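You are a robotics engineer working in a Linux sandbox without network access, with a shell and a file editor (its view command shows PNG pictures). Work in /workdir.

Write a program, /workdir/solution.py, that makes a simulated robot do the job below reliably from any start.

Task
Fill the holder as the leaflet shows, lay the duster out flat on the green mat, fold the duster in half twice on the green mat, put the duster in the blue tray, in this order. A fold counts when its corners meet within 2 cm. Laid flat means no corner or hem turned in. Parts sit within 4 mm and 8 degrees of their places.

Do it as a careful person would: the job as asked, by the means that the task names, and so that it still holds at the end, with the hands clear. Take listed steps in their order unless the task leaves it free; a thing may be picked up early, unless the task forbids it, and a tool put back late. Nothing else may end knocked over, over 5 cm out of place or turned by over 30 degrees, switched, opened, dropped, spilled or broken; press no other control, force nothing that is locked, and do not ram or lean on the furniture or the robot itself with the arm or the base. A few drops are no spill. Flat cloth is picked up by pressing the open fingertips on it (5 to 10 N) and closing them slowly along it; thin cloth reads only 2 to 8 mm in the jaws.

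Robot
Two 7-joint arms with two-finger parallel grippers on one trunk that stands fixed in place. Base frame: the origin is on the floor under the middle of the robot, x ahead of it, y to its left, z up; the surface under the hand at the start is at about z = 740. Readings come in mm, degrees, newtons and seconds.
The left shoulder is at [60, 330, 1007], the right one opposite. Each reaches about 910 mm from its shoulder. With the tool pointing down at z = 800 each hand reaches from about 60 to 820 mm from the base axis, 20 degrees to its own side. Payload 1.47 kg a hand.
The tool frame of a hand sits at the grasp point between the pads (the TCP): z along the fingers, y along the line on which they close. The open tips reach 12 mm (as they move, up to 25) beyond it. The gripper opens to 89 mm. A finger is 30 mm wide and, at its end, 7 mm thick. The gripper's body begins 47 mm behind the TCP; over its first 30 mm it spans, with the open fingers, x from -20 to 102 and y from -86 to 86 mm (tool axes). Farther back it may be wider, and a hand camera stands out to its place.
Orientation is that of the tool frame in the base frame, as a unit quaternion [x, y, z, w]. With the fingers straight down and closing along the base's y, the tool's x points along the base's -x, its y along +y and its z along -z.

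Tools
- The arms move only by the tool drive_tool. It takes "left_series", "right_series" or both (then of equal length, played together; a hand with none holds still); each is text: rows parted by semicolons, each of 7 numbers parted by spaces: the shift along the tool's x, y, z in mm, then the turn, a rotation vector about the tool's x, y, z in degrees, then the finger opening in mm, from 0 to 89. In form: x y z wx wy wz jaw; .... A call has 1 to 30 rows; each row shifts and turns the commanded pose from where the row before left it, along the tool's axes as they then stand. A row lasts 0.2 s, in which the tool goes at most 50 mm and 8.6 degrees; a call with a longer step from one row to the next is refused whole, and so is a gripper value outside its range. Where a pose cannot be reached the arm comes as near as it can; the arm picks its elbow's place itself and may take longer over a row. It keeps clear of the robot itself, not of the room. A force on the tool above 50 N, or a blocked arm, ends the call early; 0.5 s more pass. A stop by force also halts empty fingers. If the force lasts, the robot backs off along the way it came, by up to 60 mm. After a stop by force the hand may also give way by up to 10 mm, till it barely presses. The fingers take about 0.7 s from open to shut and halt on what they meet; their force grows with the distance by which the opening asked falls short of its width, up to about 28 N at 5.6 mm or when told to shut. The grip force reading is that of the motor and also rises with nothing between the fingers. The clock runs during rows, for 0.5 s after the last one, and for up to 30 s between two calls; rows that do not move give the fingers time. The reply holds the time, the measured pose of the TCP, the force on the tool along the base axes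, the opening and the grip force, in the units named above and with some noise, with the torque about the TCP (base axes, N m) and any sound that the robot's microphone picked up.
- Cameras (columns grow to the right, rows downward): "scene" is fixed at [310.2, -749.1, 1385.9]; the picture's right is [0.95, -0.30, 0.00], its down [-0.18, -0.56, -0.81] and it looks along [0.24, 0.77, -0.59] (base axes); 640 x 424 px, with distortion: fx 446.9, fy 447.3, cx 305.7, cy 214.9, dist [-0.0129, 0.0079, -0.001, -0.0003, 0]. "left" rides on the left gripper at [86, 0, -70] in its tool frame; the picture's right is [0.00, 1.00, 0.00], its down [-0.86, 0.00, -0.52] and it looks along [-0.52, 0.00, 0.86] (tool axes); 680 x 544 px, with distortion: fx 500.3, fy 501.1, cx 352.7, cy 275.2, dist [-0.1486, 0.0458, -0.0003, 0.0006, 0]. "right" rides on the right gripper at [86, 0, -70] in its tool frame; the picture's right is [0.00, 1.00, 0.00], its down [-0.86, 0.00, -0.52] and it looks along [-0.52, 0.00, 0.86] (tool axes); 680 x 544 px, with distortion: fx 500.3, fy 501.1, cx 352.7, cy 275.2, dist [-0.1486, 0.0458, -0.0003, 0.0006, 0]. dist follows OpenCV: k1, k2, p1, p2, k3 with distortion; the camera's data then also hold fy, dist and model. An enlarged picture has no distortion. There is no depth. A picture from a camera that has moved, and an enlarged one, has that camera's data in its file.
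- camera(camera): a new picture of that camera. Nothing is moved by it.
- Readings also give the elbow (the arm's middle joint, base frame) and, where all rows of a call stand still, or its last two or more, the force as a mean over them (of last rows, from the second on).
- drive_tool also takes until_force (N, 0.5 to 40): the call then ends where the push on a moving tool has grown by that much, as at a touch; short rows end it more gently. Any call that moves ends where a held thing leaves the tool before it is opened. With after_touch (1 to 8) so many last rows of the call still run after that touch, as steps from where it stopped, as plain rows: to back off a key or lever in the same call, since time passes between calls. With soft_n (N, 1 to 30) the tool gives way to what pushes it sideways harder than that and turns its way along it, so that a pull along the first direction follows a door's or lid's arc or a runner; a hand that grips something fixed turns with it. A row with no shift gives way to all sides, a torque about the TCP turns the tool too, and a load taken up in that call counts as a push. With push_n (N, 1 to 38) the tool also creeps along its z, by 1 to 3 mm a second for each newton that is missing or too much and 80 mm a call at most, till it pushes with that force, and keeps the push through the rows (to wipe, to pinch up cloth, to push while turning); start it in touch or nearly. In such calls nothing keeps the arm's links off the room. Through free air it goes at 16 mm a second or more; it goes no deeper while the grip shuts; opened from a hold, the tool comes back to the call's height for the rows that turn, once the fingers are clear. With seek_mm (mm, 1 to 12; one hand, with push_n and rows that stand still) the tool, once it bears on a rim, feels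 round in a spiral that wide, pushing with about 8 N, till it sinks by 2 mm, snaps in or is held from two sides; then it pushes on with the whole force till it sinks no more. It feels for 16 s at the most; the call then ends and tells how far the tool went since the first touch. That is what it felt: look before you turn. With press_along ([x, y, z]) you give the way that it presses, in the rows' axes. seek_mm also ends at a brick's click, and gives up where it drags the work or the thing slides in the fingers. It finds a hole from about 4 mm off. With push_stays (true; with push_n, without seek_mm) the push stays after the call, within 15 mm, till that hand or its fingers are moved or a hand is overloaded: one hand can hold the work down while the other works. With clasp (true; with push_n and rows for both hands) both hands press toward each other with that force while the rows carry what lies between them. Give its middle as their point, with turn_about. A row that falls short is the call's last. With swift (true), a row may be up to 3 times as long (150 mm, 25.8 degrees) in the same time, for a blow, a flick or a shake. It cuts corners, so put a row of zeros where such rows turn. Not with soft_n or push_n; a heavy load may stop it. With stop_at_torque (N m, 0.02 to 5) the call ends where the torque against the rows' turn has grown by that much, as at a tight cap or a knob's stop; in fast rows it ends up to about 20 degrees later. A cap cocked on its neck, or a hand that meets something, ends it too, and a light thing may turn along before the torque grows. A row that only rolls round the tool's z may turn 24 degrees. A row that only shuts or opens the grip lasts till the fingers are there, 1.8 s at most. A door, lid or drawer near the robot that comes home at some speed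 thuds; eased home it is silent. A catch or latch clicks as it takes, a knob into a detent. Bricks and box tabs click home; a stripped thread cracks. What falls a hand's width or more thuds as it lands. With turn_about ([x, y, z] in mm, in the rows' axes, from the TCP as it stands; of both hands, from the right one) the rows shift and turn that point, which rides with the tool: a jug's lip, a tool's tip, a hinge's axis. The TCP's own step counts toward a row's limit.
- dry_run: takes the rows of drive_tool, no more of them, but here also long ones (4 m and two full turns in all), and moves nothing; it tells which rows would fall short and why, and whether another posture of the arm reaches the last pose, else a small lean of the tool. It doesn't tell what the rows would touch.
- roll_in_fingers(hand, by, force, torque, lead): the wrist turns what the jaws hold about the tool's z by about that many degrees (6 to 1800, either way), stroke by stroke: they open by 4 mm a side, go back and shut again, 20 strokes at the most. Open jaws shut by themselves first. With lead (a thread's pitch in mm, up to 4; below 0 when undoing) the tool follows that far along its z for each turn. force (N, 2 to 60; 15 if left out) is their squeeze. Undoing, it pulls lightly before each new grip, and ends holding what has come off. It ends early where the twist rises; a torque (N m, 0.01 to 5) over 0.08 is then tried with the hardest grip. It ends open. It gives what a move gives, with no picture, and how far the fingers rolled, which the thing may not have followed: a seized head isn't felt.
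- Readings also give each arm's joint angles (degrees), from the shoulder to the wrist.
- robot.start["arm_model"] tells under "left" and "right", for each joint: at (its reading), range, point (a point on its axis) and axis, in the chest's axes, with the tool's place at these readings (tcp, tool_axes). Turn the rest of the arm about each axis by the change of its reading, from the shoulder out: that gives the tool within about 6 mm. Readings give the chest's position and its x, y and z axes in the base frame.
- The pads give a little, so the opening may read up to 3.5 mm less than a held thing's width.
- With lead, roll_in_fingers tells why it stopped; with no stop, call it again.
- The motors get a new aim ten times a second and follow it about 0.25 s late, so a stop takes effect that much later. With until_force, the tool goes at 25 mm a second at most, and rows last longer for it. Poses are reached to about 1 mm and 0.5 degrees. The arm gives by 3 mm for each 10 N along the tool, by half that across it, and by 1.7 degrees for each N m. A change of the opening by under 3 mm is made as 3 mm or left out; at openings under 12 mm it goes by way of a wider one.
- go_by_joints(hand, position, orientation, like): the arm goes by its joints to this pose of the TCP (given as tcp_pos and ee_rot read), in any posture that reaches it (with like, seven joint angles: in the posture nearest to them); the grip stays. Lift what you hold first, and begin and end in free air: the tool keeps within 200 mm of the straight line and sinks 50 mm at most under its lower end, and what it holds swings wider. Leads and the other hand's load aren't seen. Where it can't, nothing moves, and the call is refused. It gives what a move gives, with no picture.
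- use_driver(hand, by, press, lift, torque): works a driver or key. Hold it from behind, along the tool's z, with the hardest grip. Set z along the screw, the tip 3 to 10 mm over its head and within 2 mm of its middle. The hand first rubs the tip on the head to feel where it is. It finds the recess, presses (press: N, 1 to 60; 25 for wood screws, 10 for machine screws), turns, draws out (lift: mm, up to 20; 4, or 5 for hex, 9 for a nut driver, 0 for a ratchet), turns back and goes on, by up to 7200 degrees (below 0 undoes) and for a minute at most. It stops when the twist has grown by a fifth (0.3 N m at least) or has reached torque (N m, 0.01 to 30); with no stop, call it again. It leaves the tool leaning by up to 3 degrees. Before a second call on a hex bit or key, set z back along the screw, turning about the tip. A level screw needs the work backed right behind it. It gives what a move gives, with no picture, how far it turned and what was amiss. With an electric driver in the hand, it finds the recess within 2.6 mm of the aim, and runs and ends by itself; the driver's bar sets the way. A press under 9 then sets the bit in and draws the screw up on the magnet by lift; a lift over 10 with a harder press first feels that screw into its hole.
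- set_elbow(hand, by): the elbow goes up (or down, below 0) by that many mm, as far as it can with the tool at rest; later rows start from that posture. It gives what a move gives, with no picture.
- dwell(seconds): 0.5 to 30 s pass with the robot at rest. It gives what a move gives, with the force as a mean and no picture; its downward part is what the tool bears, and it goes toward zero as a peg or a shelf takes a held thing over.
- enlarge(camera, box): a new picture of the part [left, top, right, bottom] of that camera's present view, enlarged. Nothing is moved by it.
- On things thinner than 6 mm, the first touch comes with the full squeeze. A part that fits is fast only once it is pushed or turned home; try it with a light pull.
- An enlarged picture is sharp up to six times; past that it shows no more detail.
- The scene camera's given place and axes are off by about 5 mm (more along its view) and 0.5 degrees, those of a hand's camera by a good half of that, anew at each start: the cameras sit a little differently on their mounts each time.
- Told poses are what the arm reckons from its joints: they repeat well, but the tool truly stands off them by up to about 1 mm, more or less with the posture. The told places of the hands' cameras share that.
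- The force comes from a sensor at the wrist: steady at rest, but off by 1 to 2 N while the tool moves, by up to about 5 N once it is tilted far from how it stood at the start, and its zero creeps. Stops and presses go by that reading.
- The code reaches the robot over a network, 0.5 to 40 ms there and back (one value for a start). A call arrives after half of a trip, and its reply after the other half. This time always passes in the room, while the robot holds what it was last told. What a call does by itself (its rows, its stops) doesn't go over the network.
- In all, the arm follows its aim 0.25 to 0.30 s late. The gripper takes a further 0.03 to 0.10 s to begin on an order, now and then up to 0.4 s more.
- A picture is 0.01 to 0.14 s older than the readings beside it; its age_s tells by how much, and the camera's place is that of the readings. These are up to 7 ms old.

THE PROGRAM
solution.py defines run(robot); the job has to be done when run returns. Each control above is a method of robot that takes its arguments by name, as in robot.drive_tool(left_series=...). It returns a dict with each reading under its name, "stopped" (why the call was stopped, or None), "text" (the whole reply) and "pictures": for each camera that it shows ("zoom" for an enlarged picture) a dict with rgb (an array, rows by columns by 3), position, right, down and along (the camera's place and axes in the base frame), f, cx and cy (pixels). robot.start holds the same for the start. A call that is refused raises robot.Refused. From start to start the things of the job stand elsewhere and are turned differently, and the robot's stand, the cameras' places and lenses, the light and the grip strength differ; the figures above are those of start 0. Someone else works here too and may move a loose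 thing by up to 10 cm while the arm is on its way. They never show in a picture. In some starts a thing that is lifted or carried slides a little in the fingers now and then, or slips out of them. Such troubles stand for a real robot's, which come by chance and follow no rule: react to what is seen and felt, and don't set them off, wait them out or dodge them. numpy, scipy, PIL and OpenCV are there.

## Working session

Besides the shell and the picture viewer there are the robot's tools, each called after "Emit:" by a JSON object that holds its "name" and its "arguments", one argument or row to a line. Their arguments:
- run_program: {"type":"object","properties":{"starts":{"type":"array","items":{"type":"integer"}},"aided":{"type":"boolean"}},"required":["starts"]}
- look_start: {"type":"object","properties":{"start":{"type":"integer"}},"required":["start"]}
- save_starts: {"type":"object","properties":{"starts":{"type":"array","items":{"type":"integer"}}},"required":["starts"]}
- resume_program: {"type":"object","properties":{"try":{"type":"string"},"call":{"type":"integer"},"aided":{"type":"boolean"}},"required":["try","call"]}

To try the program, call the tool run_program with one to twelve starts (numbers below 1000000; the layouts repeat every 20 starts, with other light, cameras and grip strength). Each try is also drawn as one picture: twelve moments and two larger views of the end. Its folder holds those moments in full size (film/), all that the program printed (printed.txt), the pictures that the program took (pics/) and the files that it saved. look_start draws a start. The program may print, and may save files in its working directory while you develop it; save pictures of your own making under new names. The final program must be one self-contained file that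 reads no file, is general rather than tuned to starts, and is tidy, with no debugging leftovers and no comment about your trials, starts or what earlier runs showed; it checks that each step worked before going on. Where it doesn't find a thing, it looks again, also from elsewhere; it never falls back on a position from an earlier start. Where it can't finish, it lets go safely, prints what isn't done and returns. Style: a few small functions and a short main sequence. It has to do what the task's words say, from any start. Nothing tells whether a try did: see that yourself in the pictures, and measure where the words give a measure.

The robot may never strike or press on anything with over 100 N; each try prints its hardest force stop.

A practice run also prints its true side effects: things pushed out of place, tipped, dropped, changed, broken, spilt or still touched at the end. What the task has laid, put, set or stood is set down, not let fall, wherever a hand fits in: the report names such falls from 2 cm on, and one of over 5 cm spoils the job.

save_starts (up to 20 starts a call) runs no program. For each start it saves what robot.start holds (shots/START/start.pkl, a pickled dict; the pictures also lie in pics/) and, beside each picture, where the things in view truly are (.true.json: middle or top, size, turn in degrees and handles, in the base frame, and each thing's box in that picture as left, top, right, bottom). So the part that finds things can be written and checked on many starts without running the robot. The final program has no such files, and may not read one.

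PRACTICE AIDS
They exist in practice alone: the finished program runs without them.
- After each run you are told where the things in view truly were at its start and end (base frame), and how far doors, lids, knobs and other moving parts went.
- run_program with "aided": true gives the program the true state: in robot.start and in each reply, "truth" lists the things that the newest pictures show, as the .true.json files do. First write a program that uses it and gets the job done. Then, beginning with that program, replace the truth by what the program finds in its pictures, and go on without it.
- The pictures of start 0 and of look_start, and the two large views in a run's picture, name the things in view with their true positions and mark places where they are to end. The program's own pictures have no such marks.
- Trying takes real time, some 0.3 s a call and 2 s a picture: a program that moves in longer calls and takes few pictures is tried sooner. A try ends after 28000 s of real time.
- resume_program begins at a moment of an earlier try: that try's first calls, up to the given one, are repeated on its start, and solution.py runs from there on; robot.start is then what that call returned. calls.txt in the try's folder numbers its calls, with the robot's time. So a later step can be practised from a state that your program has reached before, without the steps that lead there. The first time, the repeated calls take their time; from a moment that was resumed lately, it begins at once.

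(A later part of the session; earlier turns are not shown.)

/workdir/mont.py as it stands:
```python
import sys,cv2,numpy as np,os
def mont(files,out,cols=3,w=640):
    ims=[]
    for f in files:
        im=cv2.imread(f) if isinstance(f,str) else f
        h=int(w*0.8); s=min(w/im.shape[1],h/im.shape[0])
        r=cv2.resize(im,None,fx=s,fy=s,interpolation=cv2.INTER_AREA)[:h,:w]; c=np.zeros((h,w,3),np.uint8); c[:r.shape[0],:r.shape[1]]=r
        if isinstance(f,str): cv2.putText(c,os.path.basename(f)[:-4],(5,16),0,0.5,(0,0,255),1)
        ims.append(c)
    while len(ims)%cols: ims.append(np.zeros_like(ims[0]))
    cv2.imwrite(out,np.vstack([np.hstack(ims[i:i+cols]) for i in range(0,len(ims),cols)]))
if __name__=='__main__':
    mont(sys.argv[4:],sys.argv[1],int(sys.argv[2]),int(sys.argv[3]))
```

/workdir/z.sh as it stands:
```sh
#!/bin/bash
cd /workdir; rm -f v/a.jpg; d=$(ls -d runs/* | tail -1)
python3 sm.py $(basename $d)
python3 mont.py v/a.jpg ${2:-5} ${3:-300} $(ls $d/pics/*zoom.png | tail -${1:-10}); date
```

Emit:
{"name": "resume_program", "arguments": {
  "try": "044_start123",
  "call": 190,
  "aided": true
}}

```text
start 123: the program ran to its end; ended at 575 s after 95 calls; force stops 0; side effects: none; picture: runs/053_start123/film.png
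truly, at the start (base frame, mm): wooden holder middle [716.0, -7.0, 753.0], turned -84.0 degrees; spray bottle middle [468.0, 69.0, 799.0], turned -14.0 degrees; glue stick middle [553.0, -24.0, 786.0], turned -6.0 degrees; grease pot middle [505.0, -101.0, 766.0], turned -39.0 degrees; oil bottle middle [363.0, 134.0, 790.0], turned -144.0 degrees; nozzle tube middle [641.0, 97.0, 774.0], turned -147.0 degrees; duster middle [498.0, 218.0, 758.0], its own corners [[581.0, 281.0, 741.0], [567.0, 190.0, 757.0], [416.0, 181.0, 742.0], [417.0, 275.0, 745.0]], 25% lying open; green mat top [497.0, -48.0, 742.0], turned -90.0 degrees; blue tray top [574.0, -269.0, 745.0], turned -175.0 degrees; blue tray middle [574.0, -269.0, 752.0], turned -175.0 degrees
truly, at the end (base frame, mm): wooden holder middle [717.0, -7.0, 753.0], turned -84.0 degrees; spray bottle middle [707.0, 85.0, 806.0], turned 35.0 degrees; glue stick middle [712.0, 40.0, 793.0], turned -36.0 degrees; grease pot middle [716.0, -10.0, 773.0], turned -59.0 degrees; oil bottle middle [722.0, -64.0, 798.0], turned -154.0 degrees; nozzle tube middle [728.0, -103.0, 781.0], turned -86.0 degrees; duster middle [486.0, -80.0, 748.0], its own corners [[434.0, 12.0, 750.0], [469.0, 11.0, 748.0], [457.0, -10.0, 760.0], [448.0, -6.0, 750.0]], 29% lying open; green mat top [497.0, -48.0, 742.0], turned -90.0 degrees; blue tray top [574.0, -269.0, 745.0], turned -175.0 degrees
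```

```bash
cd /workdir; ./z.sh 3 3 400
```

```text
== 053_start123 pokes 0 seats 0 ups 0 stops 0 notes 0; end 588s
50 !SAY N1
P1.60 P3.50 P1.90 P2.40 P4.00 (3.2 1.9) 99>fold_second 27 #48 p2 d[15,32,8,17] e[165,158,148,139] GAP 48 [[-9,6,1],[-32,-14,7],[6,15,8]]
P2.40 (2.4)>put_side 28 #60 p3 d[12,15,26,16] e[167,166,152,134] GAP 37 [[-34,-3,1],[-19,-20,3],[-7,-24,14]]
!SAY Z [2.3,3.4,2.3,1.2,0.7,0.9,-0.3,-0.1,0.0,0.0] [[38,7],[7,16],[27,30],[39,32]]
P2.40 (2.4)>put_hem 28 #94 p4 d[8,16,28,13] e[167,166,152,130] GAP 35 [[-35,1,2],[-21,-17,2],[-12,-21,12]]
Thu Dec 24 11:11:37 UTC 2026
```

```bash
cd /workdir; ls; wc -l src/*.py; cat build.sh; cat src/1_head.py src/3_arms.py
```

```text
base.py
build.sh
heaps.py
last.sh
log.txt
mont.py
ov.py
pics
pk.py
runs
s2.sh
shots
sm.py
sm.sh
solution.py
src
src_021
src_022
src_027
src_044
start0
sub.py
t1.py
t10.py
t11.py
t12.py
t13.py
t14.py
t15.py
t16.py
t17.py
t18.py
t19.py
t2.py
t20.py
t21.py
t3.py
t4.py
t5.py
t6.py
t7.py
t8.py
t9.py
util.py
v
z.sh
zz.sh
   142 src/1_head.py
   292 src/2_vision.py
   206 src/3_arms.py
   373 src/4_holder.py
   677 src/5_cloth.py
    70 src/6_main.py
   117 src/dev.py
    76 src/p.py
    35 src/q.py
    55 src/q_turn.py
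    14 src/x.py
    31 src/y.py
  2088 total
#!/bin/bash
cd /workdir; cat src/[1-9]_*.py src/dev.py src/${1:-x}.py > solution.py && python3 -c "import solution" && date
"""Fill the wooden holder, then lay the duster flat, fold it twice and put it in the tray.

Lengths are in mm and angles in degrees, in the robot's base frame. A hand's pose is
(x, y, z, yaw, lean, roll), with the fingers straight down where lean and roll are 0.
"""
from collections import namedtuple
from contextlib import suppress
from copy import copy
from itertools import combinations, permutations, product

import cv2
import numpy as np
from scipy import ndimage
from scipy.optimize import least_squares
from scipy.spatial import cKDTree
from scipy.spatial.transform import Rotation

UP = np.array([0.0, 0.0, 1.0])
SIDE = {"left": 1, "right": -1}
OPEN = 89
CAMERA = np.array([86.0, 0.0, -70.0])
PLUMB_LEAN = -31
TABLE_Z, MAT_Z, HOLDER_Z = 740.0, 742.0, 768.0
MAT_SIZE, TRAY_SIZE, HOLDER_SIZE = (340, 340), (190, 190), (232, 58)
HOLE_DEPTH, HOLE_PLAY = 19, 0.8

# A part is a stack of bands: (bottom, top, bottom radius, top radius, colour).
Part = namedtuple("Part", "name hole radius height grip_height key bands")
PARTS = (
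    Part("spray bottle", -92, 17, 114, 67, 1,
         ((0, 20, 17, 17, "white"), (20, 68, 17, 17, "blue"), (68, 78, 17, 17, "white"),
          (78, 90, 17, 9, "white"), (90, 102, 9, 9, "black"), (102, 114, 6.5, 6.5, "white"))),
    Part("glue stick", -47, 11, 88, 74, 2,
         ((0, 12, 10.5, 10.5, "purple"), (12, 64, 11, 11, "white"), (64, 88, 10.7, 10.7, "purple"))),
    Part("grease pot", 3, 22, 48, 42, 1, ((0, 36, 22, 22, "cream"), (36, 48, 22.3, 22.3, "red"))),
    Part("oil bottle", 56, 14, 98, 48, 3,
         ((0, 23, 14, 14, "yellow"), (23, 54, 14, 14, "green"), (54, 58, 14, 14, "yellow"),
          (58, 68, 14, 7, "yellow"), (68, 76, 7.3, 7.3, "green"), (76, 98, 7.3, 2, "green"))),
    Part("nozzle tube", 97, 8, 64, 52, 0, ((0, 51, 8, 8, "yellow"), (51, 64, 8, 8, "black"))),
)

Flat = namedtuple("Flat", "centre yaw size")
Stance = namedtuple("Stance", "foot axis")


class Unfinished(Exception):
    """A step could not be done."""


# ---------------------------------------------------------------- geometry

def unit(v):
    return v / np.maximum(np.linalg.norm(v, axis=-1, keepdims=True), 1e-9)


def length(v):
    return np.linalg.norm(v, axis=-1)


def wrap(angle):
    return (angle + 180) % 360 - 180


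def heading(angle):
    angle = np.radians(angle)
    return np.stack([np.cos(angle), np.sin(angle), np.zeros_like(angle)], axis=-1)


def bearing(v):
    return np.degrees(np.arctan2(v[..., 1], v[..., 0]))


def at_height(point, z):
    return np.array([point[0], point[1], z], float)


def ramp(value, zero, one):
    return np.clip((value - zero) / (one - zero), 0, 1)


def grid(centre, half, step):
    """Level square grid of points, indexed [x, y]."""
    ticks = np.arange(-half, half + step / 2, step)
    x, y = np.meshgrid(ticks, ticks, indexing="ij")
    return centre + np.stack([x, y, np.zeros_like(x)], axis=-1)


def corners_of(flat):
    signs = np.array([[1, 1], [-1, 1], [-1, -1], [1, -1]])
    return flat.centre + (signs * flat.size / 2) @ heading([flat.yaw, flat.yaw + 90])


def outside(flat, points):
    """Level distance of points from a rectangle, below 0 inside it."""
    over = np.abs((points - flat.centre) @ heading([flat.yaw, flat.yaw + 90]).T) - np.divide(flat.size, 2)
    return length(np.maximum(over, 0)) + np.minimum(over.max(axis=-1), 0)


def ring(axis, count):
    """Unit vectors all round an axis."""
    u = unit(np.cross(axis, UP if abs(axis[2]) < 0.7 else [1.0, 0, 0]))
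    return heading(np.arange(count) * 360 / count)[:, :2] @ [u, np.cross(axis, u)]


def tool_axes(pose):
    """Rotation matrix whose columns are the tool's axes."""
    yaw, lean, roll = pose[-3:]
    return Rotation.from_euler("ZYX", [yaw, -lean, roll], degrees=True).as_matrix() * [-1, 1, -1]


def pose_of(place, axes):
    yaw, pitch, roll = Rotation.from_matrix(axes * [-1, 1, -1]).as_euler("ZYX", degrees=True)
    return np.array([*place, yaw, -pitch, roll])


def pose_with(tool_point, place, yaw, lean=0, roll=0):
    """The pose that brings a point given in the tool frame to a place."""
    return np.array([*(place - tool_axes((yaw, lean, roll)) @ tool_point), yaw, lean, roll])


def shifted(pose, shift):
    return np.array([*(pose[:3] + shift), *pose[3:]])


def tip_reach(jaw):
    """How far the fingertips stand beyond the TCP at an opening."""
    return np.sqrt(55 ** 2 - (jaw / 2 - 9) ** 2) - 30


def finger_boxes(jaw):
    """The fingers as boxes (x range, y range, z range) in the tool frame."""
    tip, inner = tip_reach(jaw), jaw / 2
    return [((-wide, wide), (side * inner, side * (inner + thick)), (tip - back, tip - front))
            for side in (1, -1)
            for wide, thick, front, back in ((15, 7, 0, 20), (15, 13, 20, 42), (13, 22, 42, 54), (13, 34, 54, 72))]


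def box_points(box, step):
    ticks = [np.linspace(a, b, int(abs(b - a) / step) + 2) for a, b in box]
    return np.stack(np.meshgrid(*ticks), axis=-1).reshape(-1, 3)


# ---------------------------------------------------------------- the arms

PLAIN_POSTURE = [-10, -35, 0, 135, 0, 63, 0]


def shoulder(hand):
    return np.array([60.0, 330.0 * SIDE[hand], 1007.0])


def other(hand):
    return "left" if hand == "right" else "right"


def easy_yaw(hand, place):
    """The yaw at which the wrist is in the middle of its range."""
    return bearing(place[:3] - shoulder(hand)) + 180 * SIDE[hand]


def strain(hand, pose):
    """How awkward a pose is for an arm; over 100 it is out of reach."""
    along = tool_axes(pose)[:, 2]
    flange = pose[:3] - 247 * along
    span = flange - shoulder(hand)
    wrist = span - 76 * unit(span - (span @ along) * along)
    stretch = length(wrist)
    elbow = np.arccos(np.clip((stretch ** 2 + 351 ** 2 - 298 ** 2) / (702 * stretch), -1, 1))
    forearm = np.degrees(np.arcsin(wrist[2] / stretch) - elbow) - 13
    bend = forearm + 90 - np.degrees(np.arctan2(along @ heading(bearing(span)), -along[2]))
    twist = abs(wrap(pose[3] - easy_yaw(hand, flange)))
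    return (max(0, stretch - 560) / 5 + max(0, 240 - stretch) / 3 + 100 * (not 160 < stretch < 635)
            + 30 * ramp(bend, 15, -5) + twist / 15 + 10 * max(0, twist - 158))


def gripper_boxes(jaw):
    """The fingers, knuckles, body, camera and plug as boxes in the tool frame."""
    knuckles = 68 + jaw / 5
    return np.array(finger_boxes(jaw) + [
        ((-11, 11), (-knuckles, knuckles), (-80, -38)), ((-24, 24), (-64, 64), (-80, -47)),
        ((-38, 38), (-60, 60), (-250, -80)), ((68, 106), (-22, 22), (-110, -58)), ((-70, 0), (-21, 21), (-150, -88))])


def clearance(pose, jaw, obstacles):
    """The gap between the gripper and a cloud of points, or 20 if it is wider."""
    boxes = gripper_boxes(jaw)
    local = (obstacles - pose[:3]) @ tool_axes(pose)
    local = local[((local > boxes.min(axis=(0, 2)) - 20) & (local < boxes.max(axis=(0, 2)) + 20)).all(axis=1)]
    over = np.abs(local[:, None] - boxes.mean(axis=2)) - np.ptp(boxes, axis=2) / 2
    return (length(np.maximum(over, 0)) + np.minimum(over.max(axis=2), 0)).min(initial=20)


def crowding(pose, jaw, obstacles):
    """A cost for coming near things; over 100 the gripper would touch them."""
    gap = clearance(pose, jaw, obstacles)
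    return max(0, 20 - gap) + 10 * max(0, 8 - gap)


def gripper_points(pose, jaw):
    return pose[:3] + np.vstack([box_points(box, 25) for box in gripper_boxes(jaw)]) @ tool_axes(pose).T


def hands_meet(steps, jaws):
    """Whether the two grippers would touch each other on their way through some poses."""
    gaps = [clearance(left, jaws["left"], gripper_points(right, jaws["right"]))
            for left, right in zip(steps["left"], steps["right"])]
    return min(gaps) < min(6, gaps[0] - 2)


def view_pose(hand, eye, yaw=180):
    """A pose within reach from which the camera looks down from eye, or from near it at the same spot."""
    back = unit(at_height(shoulder(hand), eye[2]) - eye)
    for retreat in range(0, 400, 20):
        slant = np.degrees(np.arctan2(retreat * back @ heading(yaw), eye[2] - TABLE_Z))
        pose = pose_with(CAMERA, eye + retreat * back, yaw, PLUMB_LEAN - slant)
        if strain(hand, pose) < 100:
            break
    return pose


def as_text(rows):
    return ";".join(" ".join(f"{value:.3f}" for value in row) for row in rows)


class Arms:
    """Moves the two hands through poses and takes their pictures."""

    def __init__(self, robot):
        self.robot = robot
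        self.state = robot.dwell(seconds=0.5)
        self.jaws = dict.fromkeys(SIDE, OPEN)
        self.white = {}
        self.unreached = {}

    def pose(self, hand):
        pose = pose_of(self.state[hand + "_tcp_pos"], Rotation.from_quat(self.state[hand + "_ee_rot"]).as_matrix())
        about = easy_yaw(hand, pose) + SIDE[hand] * self.state[hand + "_joint angles"][6]
        pose[3] = about + wrap(pose[3] - about)
        return pose

    def opening(self, hand):
        return float(np.clip(self.state[hand + "_opening"], 0, OPEN))

    def force(self, hand):
        return np.array(self.state.get(hand + "_mean force", self.state[hand + "_force"]))

    def drive(self, rows, **options):
        """Play rows for one or both hands; tell whether they ran to their end."""
        count = len(next(iter(rows.values())))
        for part in np.array_split(np.arange(count), -(-count // 30)):
            series = {hand + "_series": as_text([steps[k] for k in part]) for hand, steps in rows.items()}
            self.state = self.robot.drive_tool(**series, **options)
            if self.state["stopped"]:
                return False
        return True

    def route(self, hand, path):
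        route = np.vstack([self.unreached.get(hand, self.pose(hand)), path])
        for pose in route[1:]:
            pose[3] = easy_yaw(hand, pose) + wrap(pose[3] - easy_yaw(hand, pose))
        return route

    def rows(self, hand, poses):
        return [[*((b[:3] - a[:3]) @ tool_axes(a)),
                 *Rotation.from_matrix(tool_axes(a).T @ tool_axes(b)).as_rotvec(degrees=True),
                 self.jaws[hand]] for a, b in zip(poses, poses[1:])]

    def move(self, paths, speed=230, jaw=None, settle=0, **options):
        """Take each hand through its poses, in step with the other; tell whether they got there."""
        routes = {hand: self.route(hand, path) for hand, path in paths.items()}
        if jaw is not None:
            self.jaws.update(dict.fromkeys(paths, jaw))
        legs = np.diff(list(routes.values()), axis=1)
        needed = np.maximum(length(legs[..., :3]) / (0.2 * speed),
                            np.minimum(np.abs(legs[..., 3:]).sum(axis=-1), 1.3 * length(legs[..., 3:])) / 8.4)
        times = np.r_[0, np.cumsum(needed.max(axis=0) + 1e-6)]
        ticks = np.linspace(0, times[-1], int(times[-1]) + 2)
        steps = {hand: [self.pose(hand)] * len(ticks) for hand in SIDE}
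        for hand, route in routes.items():
            steps[hand] = list(np.stack([np.interp(ticks, times, column) for column in route.T], axis=1))
        if hands_meet(steps, self.jaws):
            return False
        rows = {hand: self.rows(hand, steps[hand] + steps[hand][-1:] * settle) for hand in routes}
        arrived = ran = self.drive(rows, **options)
        for hand, route in routes.items():
            self.unreached.pop(hand, None)
            if ran and hand + " hand out of reach" in self.state["text"]:
                self.unreached[hand] = route[-1]
                arrived = arrived and length(route[-1, :3] - self.pose(hand)[:3]) < 8
        return arrived

    def shift(self, hands, by, **options):
        return self.move({hand: shifted(self.pose(hand), by) for hand in hands}, **options)

    def grip(self, hands, jaw, steps=1, **options):
        rows = {hand: [[0] * 6 + [width] for width in [*np.linspace(self.opening(hand), jaw, steps + 1)[1:], jaw]]
                for hand in hands}
        self.jaws.update(dict.fromkeys(hands, jaw))
        return self.drive(rows, **options)

    def press_down(self, hand, force, rows, **options):
        down = (-UP @ tool_axes(self.pose(hand))).tolist()
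        return self.drive({hand: [[0] * 6 + [self.jaws[hand]]] * rows}, push_n=force, press_along=down, **options)

    def travel(self, poses, height=920, **options):
        """Go to poses by a way that stays over a height."""
        paths = {}
        for hand, goal in poses.items():
            ends = [self.pose(hand), goal]
            paths[hand] = [shifted(end, UP * max(0, height - end[2])) for end in ends] + [goal]
        return self.move(paths, **options)

    def travel_alone(self, hand, pose, **options):
        """Go to a pose while the other hand makes room."""
        away = {other(hand): self.rest_pose(other(hand))}
        if length(self.pose("left")[:3] - self.pose("right")[:3]) < 280:
            self.travel(away, **options)
        return self.travel({hand: pose, **away}, **options)

    def untwist(self):
        """Bring an empty arm that has wound itself up back into its plain posture."""
        for hand in SIDE:
            if np.abs(self.state[hand + "_joint angles"])[[0, 2, 4]].max() > 100:
                rest = self.rest_pose(hand)
                self.travel_alone(hand, rest, height=1000)
                with suppress(self.robot.Refused):
                    self.state = self.robot.go_by_joints(
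                        hand=hand, position=rest[:3].tolist(), like=PLAIN_POSTURE,
                        orientation=Rotation.from_matrix(tool_axes(rest)).as_quat().tolist())
                    self.unreached.pop(hand, None)

    @staticmethod
    def rest_pose(hand):
        return np.array([430, 400 * SIDE[hand], 1060, 180, -15, 0], float)

    def look(self, hand):
        shot = self.robot.camera(camera=hand)["pictures"][hand]
        if hand not in self.white:
            self.white[hand] = white_of(shot["rgb"])
        return Picture(shot, self.white[hand], self.pose(hand), self.opening(hand))

    def look_with_both(self, centre, height, apart=190, yaw=180):
        """Pictures from both hands, side by side over a place."""
        self.travel({hand: view_pose(hand, at_height(centre, TABLE_Z + height) + [0, side * apart, 0], side * yaw)
                     for hand, side in SIDE.items()}, jaw=OPEN, settle=1)
        return [self.look(hand) for hand in SIDE]
```

```bash
cd /workdir; cat src/5_cloth.py
```

```text
# ---------------------------------------------------------------- seeing the duster

DUSTER = 275
CLOTH_Z = 746.0
Corner = namedtuple("Corner", "tip inward angle sides")
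Cloth = namedtuple("Cloth", "outline centre area corners frame whole")


def outline_corners(outline):
    """The pointed and the widest places of a closed outline that runs anticlockwise in steps of 1 mm."""
    before, after = np.roll(outline, 22, axis=0) - outline, np.roll(outline, -22, axis=0) - outline
    angles = (bearing(before) - bearing(after)) % 360
    places = list(np.flatnonzero((angles < 128) & (angles == ndimage.minimum_filter1d(angles, 41, mode="wrap"))))
    breadth = outline @ np.cross(longest_chord(outline), UP)
    places += [k for k in (np.argmin(breadth), np.argmax(breadth))
               if length(outline[places] - outline[k]).min(initial=99) > 40]
    corners = []
    for k in places:
        runs = [outline[(k + way * np.arange(4, 400)) % len(outline)] - outline[k] for way in (1, -1)]
        sides = [run[max((n for n in range(20, len(run), 6)
                          if np.abs(np.cross(run[:n], unit(run[n]))[:, 2]).max() < 3 + n / 30), default=15)] for run in runs]
        inward = bearing(runs[0][30]) + (bearing(runs[1][30]) - bearing(runs[0][30])) % 360 / 2
        corners.append(Corner(outline[k], inward, angles[k], np.array(sides)))
    return corners


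def longest_chord(outline):
    chords = (outline[::5] - outline[::5, None]).reshape(-1, 3)
    return chords[np.argmax(length(chords))]


def frame_of(outline):
    """Where the four edges of a roughly rectangular outline meet: far left, near left, near right, far right."""
    box = cv2.boxPoints(cv2.minAreaRect(outline[:, :2].astype(np.float32)))
    frame = np.c_[box, outline[:4, 2]]
    frame = frame[np.argsort(bearing(frame - frame.mean(axis=0)))]
    frame = np.roll(frame, -np.argmin(unit(edges_of(frame))[:, 0]), axis=0)
    for _ in range(3):
        normals = np.cross(unit(edges_of(frame)), UP)[:, :2]
        for k, corner in enumerate(frame):
            distances = length(outline - corner)
            nearby = outline[distances < distances.min() + 55, :2]
            both = normals[[k - 1, k]]
            corner[:2] = np.linalg.lstsq(both, (nearby @ both.T).max(axis=0), rcond=None)[0]
    return frame


def edges_of(frame):
    return np.roll(frame, -1, axis=0) - frame


def see_cloth(picture, table):
    """The duster's outline on the table as one picture shows it, or None."""
    points = grid(picture.on_level(picture.eye + picture.axes[2], CLOTH_Z), 450, 1)
    pixels = picture.pixels(points)
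    shown = picture.clear.copy()
    holder = [corners_of(table.holder._replace(size=np.add(HOLDER_SIZE, 6))) - depth * UP for depth in (0, 28)]
    solids = [np.vstack(holder)] + [np.vstack([table.hole(part) + ring(UP, 12) * (part.radius + 6) + level * UP
                                               for level in (0, part.height - 12)]) for part in PARTS]
    for solid in solids:
        cv2.fillConvexPoly(shown, cv2.convexHull(picture.pixels(solid).astype(np.int32)), 0)
    mask = ndimage.binary_opening(sample(picture.colours["yellow"] * shown, pixels) > 0.5)
    contours, _ = cv2.findContours(mask.T.astype(np.uint8), cv2.RETR_EXTERNAL, cv2.CHAIN_APPROX_NONE)
    contour = max(contours, key=cv2.contourArea, default=None)
    if contour is None or cv2.contourArea(contour) < 2500:
        return None
    cells = tuple(contour[::1 if cv2.contourArea(contour, True) > 0 else -1, 0].T)
    hidden = ndimage.binary_dilation(sample(picture.clear, pixels) < 0.5, iterations=3, border_value=1)[cells]
    rim = ndimage.gaussian_filter1d(points[cells], 1.2, axis=0, mode="wrap")
    along = np.r_[0, np.cumsum(length(np.diff(rim, axis=0)))]
    outline = np.stack([np.interp(np.arange(along[-1]), along, column) for column in rim.T], axis=1)
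    corners = [corner for corner in outline_corners(outline)
               if length(rim[hidden] - corner.tip).min(initial=99) > 12 and corner.tip[0] > table.near_edge() + 6]
    moments = cv2.moments(contour)
    centre = points[0, 0] + [moments["m10"] / moments["m00"], moments["m01"] / moments["m00"], 0]
    return Cloth(outline, centre, moments["m00"], corners, frame_of(outline), hidden.sum() < 10)


def look_at_cloth(arms, table):
    """Look down on the whole duster, from as many places as it takes."""
    arms.untwist()
    if table.duster is None:
        table.duster = np.median([*table.heap, table.mat.centre], axis=0)
    elsewhere = iter(table.mat.centre + [x, y, 0] for x, y in product((0, -150, 200), (0, 280, -280)))
    for height in (470,) + (560,) * 8:
        aim = table.duster
        hand = "left" if aim[1] > 0 else "right"
        eye = at_height(aim, TABLE_Z + height) - [0.12 * height, 0, 0]
        arms.travel_alone(hand, view_pose(hand, eye), jaw=OPEN, settle=1)
        cloth = see_cloth(arms.look(hand), table)
        table.duster = cloth.centre if cloth else next(elsewhere)
        if cloth and (cloth.whole or height > 500 and length(aim - cloth.centre) < 15):
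            return cloth
    raise Unfinished("the duster was not found")


def dents(cloth):
    """How much is missing from the outline at each corner of its frame."""
    return length(cloth.outline - cloth.frame[:, None]).min(axis=1)


def openness(cloth):
    """The share of the duster that shows from above."""
    return cloth.area / DUSTER ** 2


def hem_spots(cloth):
    """The four corners of the frame and the middles of its four edges."""
    return np.vstack([cloth.frame, cloth.frame + edges_of(cloth.frame) / 2])


def flaws(cloth):
    """How much of a spread duster seems to be turned in at each of its hem spots."""
    middles, edges = hem_spots(cloth)[4:], edges_of(cloth.frame)
    hems = cloth.outline[np.argmin(length(cloth.outline - middles[:, None]), axis=1)]
    short = DUSTER - length(edges)
    narrow = DUSTER - length(hems - np.roll(hems, 2, axis=0))
    hollow = ((middles - hems) * np.cross(unit(edges), UP)).sum(axis=1)
    return np.r_[np.max([dents(cloth), short - 8, np.roll(short, 1) - 8], axis=0), np.maximum(narrow - 8, hollow - 4)]


def misfit(cloth, size):
    """By how much the outline is farther from a full rectangle of a size than corners that meet would leave it."""
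    over = np.sort(length(edges_of(cloth.frame))) - np.repeat(size, 2)
    return max(over.max() - 12, -over.min() - 14, dents(cloth).max() - 12, 100 * (0.86 - cloth.area / np.prod(size)))


def lies_alike(before, after):
    """Whether the duster has kept its shape."""
    sides = [np.sort(length(edges_of(cloth.frame))) for cloth in (before, after)]
    return np.abs(sides[1] - sides[0]).max() < 12 and dents(after).max() < dents(before).max() + 5


# ---------------------------------------------------------------- handling the duster

BITE, AJAR, NUDGE = 36, 16, 30
PRESS = 6.5
LEANS = [(lean, 0) for lean in (0, -12, 12, -24, 24, -36, 36)]
TILTS = sorted(product((0, -15, 15, -35, 35), repeat=2), key=lambda tilt: np.hypot(*tilt))

# A pinch starts at a pose with the fingers a bite apart, and drifts by a shift while they close.
Pinch = namedtuple("Pinch", "cost pose bite drift press", defaults=(0 * UP, PRESS))


def cheapest(plans):
    return min(plans, key=lambda plan: plan[0])


def fingertips(pose):
    return pose[:3] + tool_axes(pose)[:, 2] * tip_reach(0)


def tip_pose(place, *angles):
    """The pose with the shut fingertips over a place and their lowest corner at its height."""
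    return pose_with([0, 0, tip_reach(0)], place + UP * (np.abs(tool_axes(angles)[2, :2]) @ [15, 7]), *angles)


def easy_pose(hand, place, yaw, obstacles, tilts=TILTS, jaw=BITE):
    """The cost and the pose of the most upright way to bring the fingertips to a place and shut them there."""
    best = (np.inf, None)
    for tilt in tilts:
        pose = tip_pose(place, yaw, *tilt)
        cost = 0.7 * np.hypot(*tilt) + strain(hand, pose)
        if cost < best[0]:
            best = cheapest([best, (cost + max(crowding(pose, width, obstacles) for width in {0, jaw}), pose)])
    return best


def walled(obstacles, place, partner):
    """The obstacles and a wall that keeps a hand at a place clear of the other hand at its own."""
    toward = unit(partner - place)
    wall = grid(np.zeros(3), 160, 16).reshape(-1, 3) @ [np.cross(toward, UP), UP, toward]
    return np.vstack([obstacles, wall + (place + partner) / 2 - 10 * toward + 170 * UP])


def turn_cost(hand, poses):
    """A cost for a hand that would have to turn the long way round between poses."""
    yaws = [easy_yaw(hand, pose) + wrap(pose[3] - easy_yaw(hand, pose)) for pose in poses]
    return 200 * (np.abs(np.diff(yaws)) > 180).sum()


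def holding(arms, hands):
    """Those of the hands that have cloth between their fingers."""
    return [hand for hand in hands if arms.jaws[hand] == 0 and arms.opening(hand) > 0.9]


def span(arms):
    return fingertips(arms.pose("left")) - fingertips(arms.pose("right"))


def parted(poses, by):
    """The poses of the hands, a distance farther apart."""
    middle = np.mean([fingertips(pose) for pose in poses.values()], axis=0)
    return {hand: shifted(pose, unit(at_height(fingertips(pose) - middle, 0)) * by / 2) for hand, pose in poses.items()}


def poses_of(arms, hands, rise=0):
    return {hand: shifted(arms.pose(hand), rise * UP) for hand in hands}


def way_out(hand, pose):
    """The poses over a pose and beside that, through which a hand comes and goes while the other one is near."""
    high = shifted(pose, max(0, 900 - pose[2]) * UP)
    return [high, shifted(high, [min(0, 560 - high[0]), 110 * SIDE[hand], 0])]


def approach(arms, pinches, above):
    """Bring the hands over their pinches; tell whether they got there."""
    overs = {hand: shifted(pinch.pose, above * UP) for hand, pinch in pinches.items()}
    arms.jaws.update({hand: pinch.bite for hand, pinch in pinches.items()})
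    if len(overs) == 1:
        return arms.travel_alone(*overs.popitem(), height=900)
    ways = {hand: way_out(hand, pose) for hand, pose in overs.items()}
    if (hands_meet({hand: np.linspace(way[1], way[0], 6) for hand, way in ways.items()}, arms.jaws)
            or not arms.travel({hand: way[1] for hand, way in ways.items()}, 900)):
        return False
    arrived = arms.move({hand: [way[0], overs[hand]] for hand, way in ways.items()})
    if not arrived:
        arms.move(ways)
    return arrived


def slide_fingers(arms, drifts, jaw=0, **options):
    """Bring the fingers slowly to an opening with their tips at one height, while each hand drifts by its shift."""
    count = int(max(abs(arms.opening(hand) - jaw) for hand in drifts) / 4.4) or 1
    rows = {}
    for hand, drift in drifts.items():
        widths = np.linspace(arms.opening(hand), jaw, count + 1)
        x, y, z = drift @ tool_axes(arms.pose(hand)) / count
        rows[hand] = [[x, y, z + tip_reach(a) - tip_reach(b), 0, 0, 0, b] for a, b in zip(widths, widths[1:])]
        rows[hand].append([0] * 6 + [jaw])
        arms.jaws[hand] = jaw
    arms.drive(rows, **options)


def rub_fingers(arms, pinches, jaw=0):
    """Slide the fingers while they press on the cloth."""
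    press = min(pinch.press for pinch in pinches.values())
    arms.drive({hand: [[0] * 6 + [arms.jaws[hand]]] * 4 for hand in pinches}, push_n=press)
    slide_fingers(arms, {hand: pinch.drift for hand, pinch in pinches.items()}, jaw, push_n=press)


def pinch_once(arms, pinches, wider=0):
    arms.jaws.update({hand: pinch.bite + wider for hand, pinch in pinches.items()})
    arms.move({hand: [shifted(pinch.pose, 14 * UP), shifted(pinch.pose, -16 * UP)]
               for hand, pinch in pinches.items()}, speed=25, until_force=3)
    rub_fingers(arms, pinches)
    arms.shift(pinches, 18 * UP, speed=60)


def pinch_up(arms, pinches):
    """Pinch the cloth, with a wider bite for a hand that misses; tell whether every hand holds some."""
    for wider in (0, 12):
        empty = {hand: pinch for hand, pinch in pinches.items() if not holding(arms, [hand])}
        if empty:
            pinch_once(arms, empty, wider)
    return len(holding(arms, pinches)) == len(pinches)


def pinch_doubled(arms, pinches):
    """Pinch a halved duster at its fold, then at its hems till the jaws hold both; tell whether they do."""
    near, far = sorted(pinches, key=lambda hand: pinches[hand].pose[0])
    if not pinch_up(arms, {far: pinches[far]}):
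        return False
    arms.shift([far], 10 * UP, speed=60)
    for wider in (0, 0, 4, 8):
        pinch_once(arms, {near: pinches[near]}, wider)
        if 3.2 < arms.opening(near) < 6.2:
            return True
        arms.shift([near], -24 * UP, speed=25, until_force=3)
        rub_fingers(arms, {near: pinches[near]}, pinches[near].bite + wider + 6)
    return False


def withdraw(arms, hands):
    arms.move({hand: way_out(hand, arms.pose(hand)) for hand in hands}, speed=180)


def release(arms, hands, onward=0 * UP):
    """Open the fingers, brush what they held over by a shift, and withdraw."""
    arms.grip(hands, 26, steps=2)
    arms.shift(hands, onward + 6 * UP, speed=80)
    withdraw(arms, hands)


def take_cloth(arms, pinches, doubled=False):
    """Pinch the cloth with every hand, or else leave it as it lay; tell whether it is held."""
    held = (pinch_doubled if doubled else pinch_up)(arms, pinches)
    if not held:
        release(arms, pinches)
    return held


# ---------------------------------------------------------------- laying the duster flat

def plan_place(table, width=DUSTER):
    """The cost and the middle of a free place for the duster, as much on the mat as can be."""
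    size = (DUSTER, width)
    cover = box_points([(-side / 2, side / 2) for side in (*size, 0)], 15)
    shifts = grid(np.zeros(3), 90, 5).reshape(-1, 3)
    places = table.mat.centre + shifts
    holder, tray = (outside(flat, places[:, None] + cover).min(axis=1) for flat in (table.holder, table.tray))
    off_mat = np.maximum(np.abs(shifts[:, :2]) - np.subtract(MAT_SIZE, size) / 2 + 8, 0)
    cost = (0.2 * length(shifts) + off_mat.sum(axis=1) + 4 * np.maximum(off_mat[:, 0] - 12, 0)
            + 0.5 * np.maximum(65 - holder, 0) + 6 * np.maximum(14 - holder, 0)
            + 0.5 * np.maximum(40 + (DUSTER - width) / 3 - tray, 0) + 4 * np.maximum(16 - tray, 0))
    return cost.min(), at_height(places[np.argmin(cost)], CLOTH_Z)


def laying_place(table, width=DUSTER):
    return plan_place(table, width)[1]


def plan_nudge(table, name, quarter):
    """What the duster's place would cost with the tray or the holder pushed a little by one side, and how to push."""
    flat, after = getattr(table, name), copy(table)
    way = heading(flat.yaw + 90 * quarter)
    setattr(after, name, flat._replace(centre=flat.centre + NUDGE * way))
    bounds = Flat(table.mat.centre + [20, 0, 0], 0, (420, 780))
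    if outside(bounds, corners_of(getattr(after, name))).max() > 0:
        return np.inf, name, way, None, None
    place = at_height(flat.centre - way * (flat.size[quarter % 2] / 2 + 28), TABLE_Z + 10)
< truncated lines 323-422 >
...ches(hand, corner, points[hand], bearing(line), crowd):
            landing = place + np.array([way, side, 0]) * (DUSTER / 2 - 20)
            putting, end = easy_pose(hand, landing, pinch.pose[3] + turn, obstacles)
            options.append((pinch.cost + min(putting, 60) + strain(hand, end) + turn_cost(hand, [pinch.pose, end]), pinch))
        least, pinches[hand] = cheapest(options)
        cost += least + 2 * max(0, 170 - arm_gap(hand, points[hand], points[other(hand)])) + 200 * (pinches[hand].cost > 110)
    return cost, pinches, turn, way


def carried(poses, middle, turn, tip=0):
    """The poses of both hands, turned and tipped forward as one, with the middle of their fingertips at a place."""
    start = np.mean([fingertips(pose) for pose in poses.values()], axis=0)
    rotation = Rotation.from_euler("zy", [turn, tip], degrees=True).as_matrix()
    return {hand: pose_of(middle + rotation @ (pose[:3] - start), rotation @ tool_axes(pose)) for hand, pose in poses.items()}


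def swing_abreast(arms, middle, turn, tip=0):
    """Lift both hands and carry them to a place, turning them as one."""
    lifted = poses_of(arms, SIDE, 130)
    start = np.mean([fingertips(pose) for pose in lifted.values()], axis=0)
    way = [carried(lifted, start + share * (middle - start), share * turn, share * tip) for share in np.linspace(0, 1, 7)]
    arms.move({hand: [poses[hand] for poses in way] for hand in SIDE}, speed=140, settle=1)


def plan_landing(table, yaws, way, width):
    """The paths on which the hands, a width apart, trail the hanging duster onto its place."""
    excess = max(0, width - DUSTER + 20)
    place, plans = laying_place(table) + [0, excess / 2, 0], []
    for back, aside in product((0, 12, 25, 50, 90), (0, -15, 15, -40, 40)):
        middle = place + [way * (DUSTER / 2 - 0.4 * excess - back), aside, 4]
        cost, ends = abreast(table, yaws, middle, width, 26)
        plans.append((cost + 3 * back + 1.5 * abs(aside), ends, aside))
    _, ends, aside = cheapest(plans)
    starts = abreast(table, yaws, place + [-way * (DUSTER / 2 + 35), aside, DUSTER + 5], width, 0)[1]
    return {hand: [starts[hand], shifted(starts[hand], [way * 25, 0, -45]),
                   shifted(ends[hand], [-way * 60, 0, 22]), shifted(ends[hand], [-way * 20, 0, 0])] for hand in SIDE}


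def spread(arms, table, cloth, pair, deep):
    """Lift the duster by two places, straighten it between them and trail it onto the mat; tell whether that was tried."""
    cost, pinches, turn, way = cheapest(plan_spread(table, cloth, order, deep) for order in (pair, pair[::-1]))
    if cost > 260 or not approach(arms, pinches, 45):
        return False
    if not take_cloth(arms, {hand: pinch._replace(press=2.5) if deep else pinch for hand, pinch in pinches.items()}):
        return True
    table.duster, table.trailed = laying_place(table), way * heading(0)
    swing_abreast(arms, np.array([min(table.duster[0], 460), table.duster[1], CLOTH_Z + DUSTER + 15]), turn)
    if len(holding(arms, SIDE)) == 2:
        arms.move(parted(poses_of(arms, SIDE), 1.35 * DUSTER - length(span(arms))), speed=10, until_force=2)
        arms.move(parted(poses_of(arms, SIDE), -5))
    if len(holding(arms, SIDE)) == 2:
        arms.move(plan_landing(table, {hand: arms.pose(hand)[3] for hand in SIDE}, way, length(span(arms))), speed=120)
    if not salvage(arms, table):
        release(arms, SIDE, 20 * table.trailed)
    return True


def realness(table, cloth, corner):
    """How likely a pointed place is one of the duster's own corners; those that trailed last hung lowest, and are."""
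    behind = (cloth.outline @ table.trailed).min() - corner.tip @ table.trailed
    shape = np.interp(corner.angle, (70, 85, 100, 115), (0.85, 0.7, 0.6, 0.25))
    return max(shape, length(table.trailed) * ramp(behind, -110, -40) * ramp(corner.angle, 180, 110))


def promise(table, cloth, a, b):
    """How likely two pointed places are neighbouring corners of the duster."""
    apart = length(a.tip - b.tip)
    hem = max((a.sides @ unit(b.tip - a.tip)).max(), (b.sides @ unit(a.tip - b.tip)).max())
    beyond = (cloth.outline - a.tip) @ np.cross(unit(b.tip - a.tip), UP)
    diagonal = ramp(apart / length(longest_chord(cloth.outline)), 0.88, 0.96)
    return (realness(table, cloth, a) * realness(table, cloth, b) * (1 - 0.85 * diagonal)
            * np.interp(apart / DUSTER, (0.4, 0.5, 0.9, 1.06, 1.15), (0, 0.45, 1, 1, 0))
            * (1 - 0.15 * unit(a.tip + b.tip - 2 * cloth.centre)[0] * (openness(cloth) > 0.75))
            * (0.6 + 0.4 * min(hem / apart, 1)) * (1 - 0.7 * ramp(min(beyond.max(), -beyond.min()), 15, 50)))


def open_out(arms, table, cloth, chance, doubled):
    """One go at opening the duster, by two likely corners or else by one.

    If it has lain doubled for some goes, it is pinched lightly and farther in, to take its upper layer alone.
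    """
    pairs = [(promise(table, cloth, *pair) * chance.uniform(0.8, 1), pair) for pair in combinations(cloth.corners, 2)]
    pairs = [pair for score, pair in sorted(pairs, key=lambda choice: -choice[0]) if score > 0.1]
    corners = sorted(cloth.corners, key=lambda corner: -realness(table, cloth, corner) * chance.uniform(0.7, 1)
                     * length(corner.tip - cloth.centre))
    if not (doubled < 4 and any(spread(arms, table, cloth, pair, doubled > 1) for pair in pairs)
            or any(drag_out(arms, table, corner) for corner in corners)):
        raise Unfinished("the duster lies where no hand can take it")


def plan_wipe(table, cloth, hand, spot, reach):
    """The cost, the hand, its first and last pose and the other hand's pose for a wipe out to a spot on the hem."""
    obstacles, outward, helper = table.obstacles(), unit(spot - cloth.centre), other(hand)
    start, options = spot - reach * outward, []
    pin = cloth.centre + [-55 * outward[0], SIDE[helper] * (110 - 70 * abs(outward[1])), 0]
    for beyond, turn in product((2, -10), range(45, 360, 90)):
        cost, last = easy_pose(hand, spot + beyond * outward, bearing(outward) + turn, obstacles, jaw=AJAR)
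        first = shifted(last, -(reach + beyond) * outward)
        cost += 200 * (min(clearance(pose, AJAR, obstacles) for pose in np.linspace(first, last, 3)) < 4)
        options.append((cost + 3 * (2 - beyond) + turn_cost(hand, [first, last])
                        + crowding(first, AJAR, pin + np.outer(range(0, 300, 20), UP)), first, last))
    cost, first, last = cheapest(options)
    crowd = np.vstack([obstacles] + [gripper_points(shifted(first, gap * unit(pin - start)), AJAR) for gap in (0, 25)])
    pinning, hold = cheapest(easy_pose(helper, pin, yaw * SIDE[helper], crowd, jaw=AJAR) for yaw in (90, 180, 270))
    gap = min(arm_gap(hand, start, pin), arm_gap(helper, pin, start))
    return cost + pinning + 2 * max(0, 170 - gap), hand, first, last, hold


def wipe(arms, table, cloth, spot, flaw):
    """Hold the duster down with one hand, and skim outward over it with the other to turn a flap back out.

    A finger on which the hem has caught backs out of it.
    """
    reach = min(2 * flaw + 45, length(spot - cloth.centre) - 50)
    cost, hand, first, last, hold = cheapest(plan_wipe(table, cloth, hand, spot, reach) for hand in SIDE)
    if cost < 200 and approach(arms, {hand: Pinch(0, first, AJAR), other(hand): Pinch(0, hold, AJAR)}, 12):
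        arms.move({hand: first, other(hand): shifted(hold, -8 * UP)}, speed=25, until_force=3)
        arms.press_down(other(hand), 10, 3, push_stays=True)
        before = arms.force(hand)
        arms.move({hand: [first, last]}, speed=60)
        if length((arms.force(hand) - before)[:2]) > 1.5:
            arms.shift([hand], 25 * unit((first - last)[:3]) + 6 * UP, speed=60)
        else:
            arms.press_down(hand, 6, 3)
        arms.shift(SIDE, 100 * UP)
        withdraw(arms, SIDE)


def lies_clear(table, cloth):
    """Whether the duster lies on the mat, as far as there is room, and not on the tray."""
    room = outside(table.mat, corners_of(Flat(laying_place(table), 0, (DUSTER, DUSTER)))).max()
    off_mat = np.quantile(outside(table.mat, cloth.outline), 0.9)
    return off_mat < max(room, 0) + 12 and outside(table.tray, cloth.outline).min() > -4


def smooth(arms, table, allowed):
    """Wipe out what is turned in round an open duster; give how it then lies."""
    wiped = np.zeros(8, bool)
    while True:
        cloth = look_at_cloth(arms, table)
        flaw = flaws(cloth) * ~wiped
        if openness(cloth) < 0.84 or flaw.max() <= allowed or not lies_clear(table, cloth):
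            return cloth
        wipe(arms, table, cloth, hem_spots(cloth)[np.argmax(flaw)], flaw.max())
        wiped[np.argmax(flaw)] = True


def lay_flat(arms, table, chance):
    """Spread the duster on the mat till it lies with no corner or hem turned in; give how it lies."""
    doubled = 0
    for count in range(20):
        if count % 3 == 0:
            fill_holder(arms, table)
            make_room(arms, table)
        allowed = 8 + 3 * ramp(count, 5, 12)
        cloth = smooth(arms, table, allowed)
        if flaws(cloth).max() <= allowed and openness(cloth) > 0.9 and lies_clear(table, cloth):
            return cloth
        doubled = (doubled % 4 + 1) * (0.42 < openness(cloth) < 0.56)
        open_out(arms, table, cloth, chance, doubled)
    raise Unfinished("the duster would not lie flat")


# ---------------------------------------------------------------- folding the duster and putting it away

# A fold is gripped at two hem spots, an inset from the hem; bias leaves its upper half longer, for the bend.
Fold = namedtuple("Fold", "spots inset bite bias thickness")
FOLDS = (Fold([4, 6], [-16, 16], 38, 0, 3), Fold([5, 7], [-20, 20], 36, 0, 9))


def plan_fold(table, ends, how, goal):
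    """The cost, the grasps at both ends of a line, the turn that brings them abreast, and their tip before the table."""
    obstacles, plans = table.obstacles(), [(np.inf, {}, 0, 0)]
    brink = np.array([table.near_edge() - 45, goal[1], 830])
    for order, flips in product((ends, ends[::-1]), product((0, 180), repeat=2)):
        line = bearing(order[0] - order[1])
        turn = wrap(90 - line)
        for lean in range(0, 31, 3) if abs(turn) < 125 else ():
            grasps = {hand: tip_pose(place + how.bias * heading(line - 90), line + flip, side * (lean if flip else -lean), 0)
                      for (hand, side), place, flip in zip(SIDE.items(), order, flips)}
            if clearance(grasps["left"], how.bite, gripper_points(grasps["right"], how.bite)) < 13:
                continue
            for tip in (0, 15, 30):
                stages = [grasps, carried(grasps, brink, turn, tip), carried(grasps, goal, turn)]
                cost = sum(max(strain(hand, stage[hand]) + crowding(stage[hand], how.bite, obstacles) for stage in stages)
                           + turn_cost(hand, [stage[hand] for stage in stages]) for hand in SIDE)
                plans.append((cost + lean + tip / 2, grasps, turn, tip))
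    return cheapest(plans)


def tip_over(arms, hands, onward):
    """Open the leading finger, so that the pinched ridge lies down onward, and withdraw."""
    rows = {}
    for hand in hands:
        step = onward * (32 - arms.opening(hand)) / 8 @ tool_axes(arms.pose(hand))
        rows[hand] = [[*step, 0, 0, 0, width] for width in np.linspace(arms.opening(hand), 32, 5)[1:]]
    arms.drive(rows)
    arms.shift(hands, onward * 6 + 8 * UP, speed=50, jaw=32)
    withdraw(arms, hands)


def fold(arms, table, cloth, how):
    """Lift the duster by both ends of its middle line, and lay it down halved, with the fold at the far side.

    It hangs in front of the table first and is dragged in over the edge, so that no corner gets tucked under.
    """
    ends, hanging = hem_spots(cloth)[how.spots], (DUSTER - how.bite) / 2
    line = ends[0] - ends[1]
    place = np.array([table.mat.centre[0] - 78, laying_place(table, length(line))[1], CLOTH_Z])
    goal = place + [hanging - DUSTER / 4, 0, how.thickness]
    cost, grasps, turn, tip = plan_fold(table, ends + np.outer(how.inset, unit(line)), how, goal)
    pinches = {hand: Pinch(cost, pose, how.bite) for hand, pose in grasps.items()}
    if cost < 230 and approach(arms, pinches, 30) and take_cloth(arms, pinches, how is FOLDS[1]):
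        table.duster, brink = place, goal[0] - table.near_edge()
        swing_abreast(arms, goal + [-brink - 45, 0, hanging + 35], turn, tip)
        way = [carried(grasps, goal + [-back, 0, up], turn, tip * back / (brink + 45))
               for back, up in ((brink + 45, hanging - 40), (brink, hanging - 40), (40, 25), (0, 0))]
        if len(holding(arms, SIDE)) == 2:
            arms.move({hand: [poses[hand] for poses in way] for hand in SIDE}, speed=90)
        if not salvage(arms, table):
            tip_over(arms, SIDE, heading(0))


def plan_tow(table, cloth, hand, flip):
    """The cost, the hand, its grasp on the duster's far edge, the path into the tray and the way that it ends."""
    obstacles, edge = table.obstacles(), hem_spots(cloth)[7]
    outward = np.cross(unit(edges_of(cloth.frame)[3]), UP)
    onward = max(heading(table.tray.yaw + np.arange(0, 360, 90)), key=lambda way: way @ (table.tray.centre - table.mat.centre))
    goal = at_height(table.tray.centre, CLOTH_Z + 9) + onward * (DUSTER / 4 - 13)
    grasp = tip_pose(edge - 8 * outward, bearing(outward) + flip, 0, 0)
    turn, place, path = wrap(bearing(onward) - bearing(outward)), edge - 19 * outward + 28 * UP, []
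    for share in (0.33, 0.66, 0.9):
        place = place + 20 * heading(bearing(outward) + (share - 0.16) * turn)
        path.append(tip_pose(place, grasp[3] + share * turn, 0, 0))
    path += [tip_pose(goal + up * UP - back * onward, grasp[3] + turn, 0, 0) for back, up in ((165, 35), (95, 35), (25, 15), (0, 0))]
    cost = max(strain(hand, pose) + crowding(pose, BITE, obstacles[obstacles[:, 2] > HOLDER_Z - 4]) for pose in path)
    cost += strain(hand, grasp) + crowding(grasp, BITE, obstacles) + turn_cost(hand, [grasp, *path])
    return cost, hand, Pinch(cost, grasp, BITE, -11 * outward), path, onward


def put_away(arms, table, cloth, level):
    """Take the folded duster by its fold, with the fingertips at a level over the mat, and tow it into the tray."""
    if not look_at_tray(arms, table):
        raise Unfinished("the blue tray was not found")
    cost, hand, nip, path, onward = cheapest(plan_tow(table, cloth, *how) for how in product(SIDE, (-90, 90)))
    if cost < 150 and approach(arms, {hand: nip}, 25):
        arms.move({hand: shifted(nip.pose, (MAT_Z + level - CLOTH_Z) * UP)}, speed=25, until_force=2)
        slide_fingers(arms, {hand: nip.drift})
        arms.shift([hand], 18 * UP, speed=60)
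        if holding(arms, [hand]):
            arms.move({hand: path}, speed=70)
            table.duster = fingertips(arms.pose(hand)) - 45 * onward
        tip_over(arms, [hand], onward)
        look_at_tray(arms, table)
```

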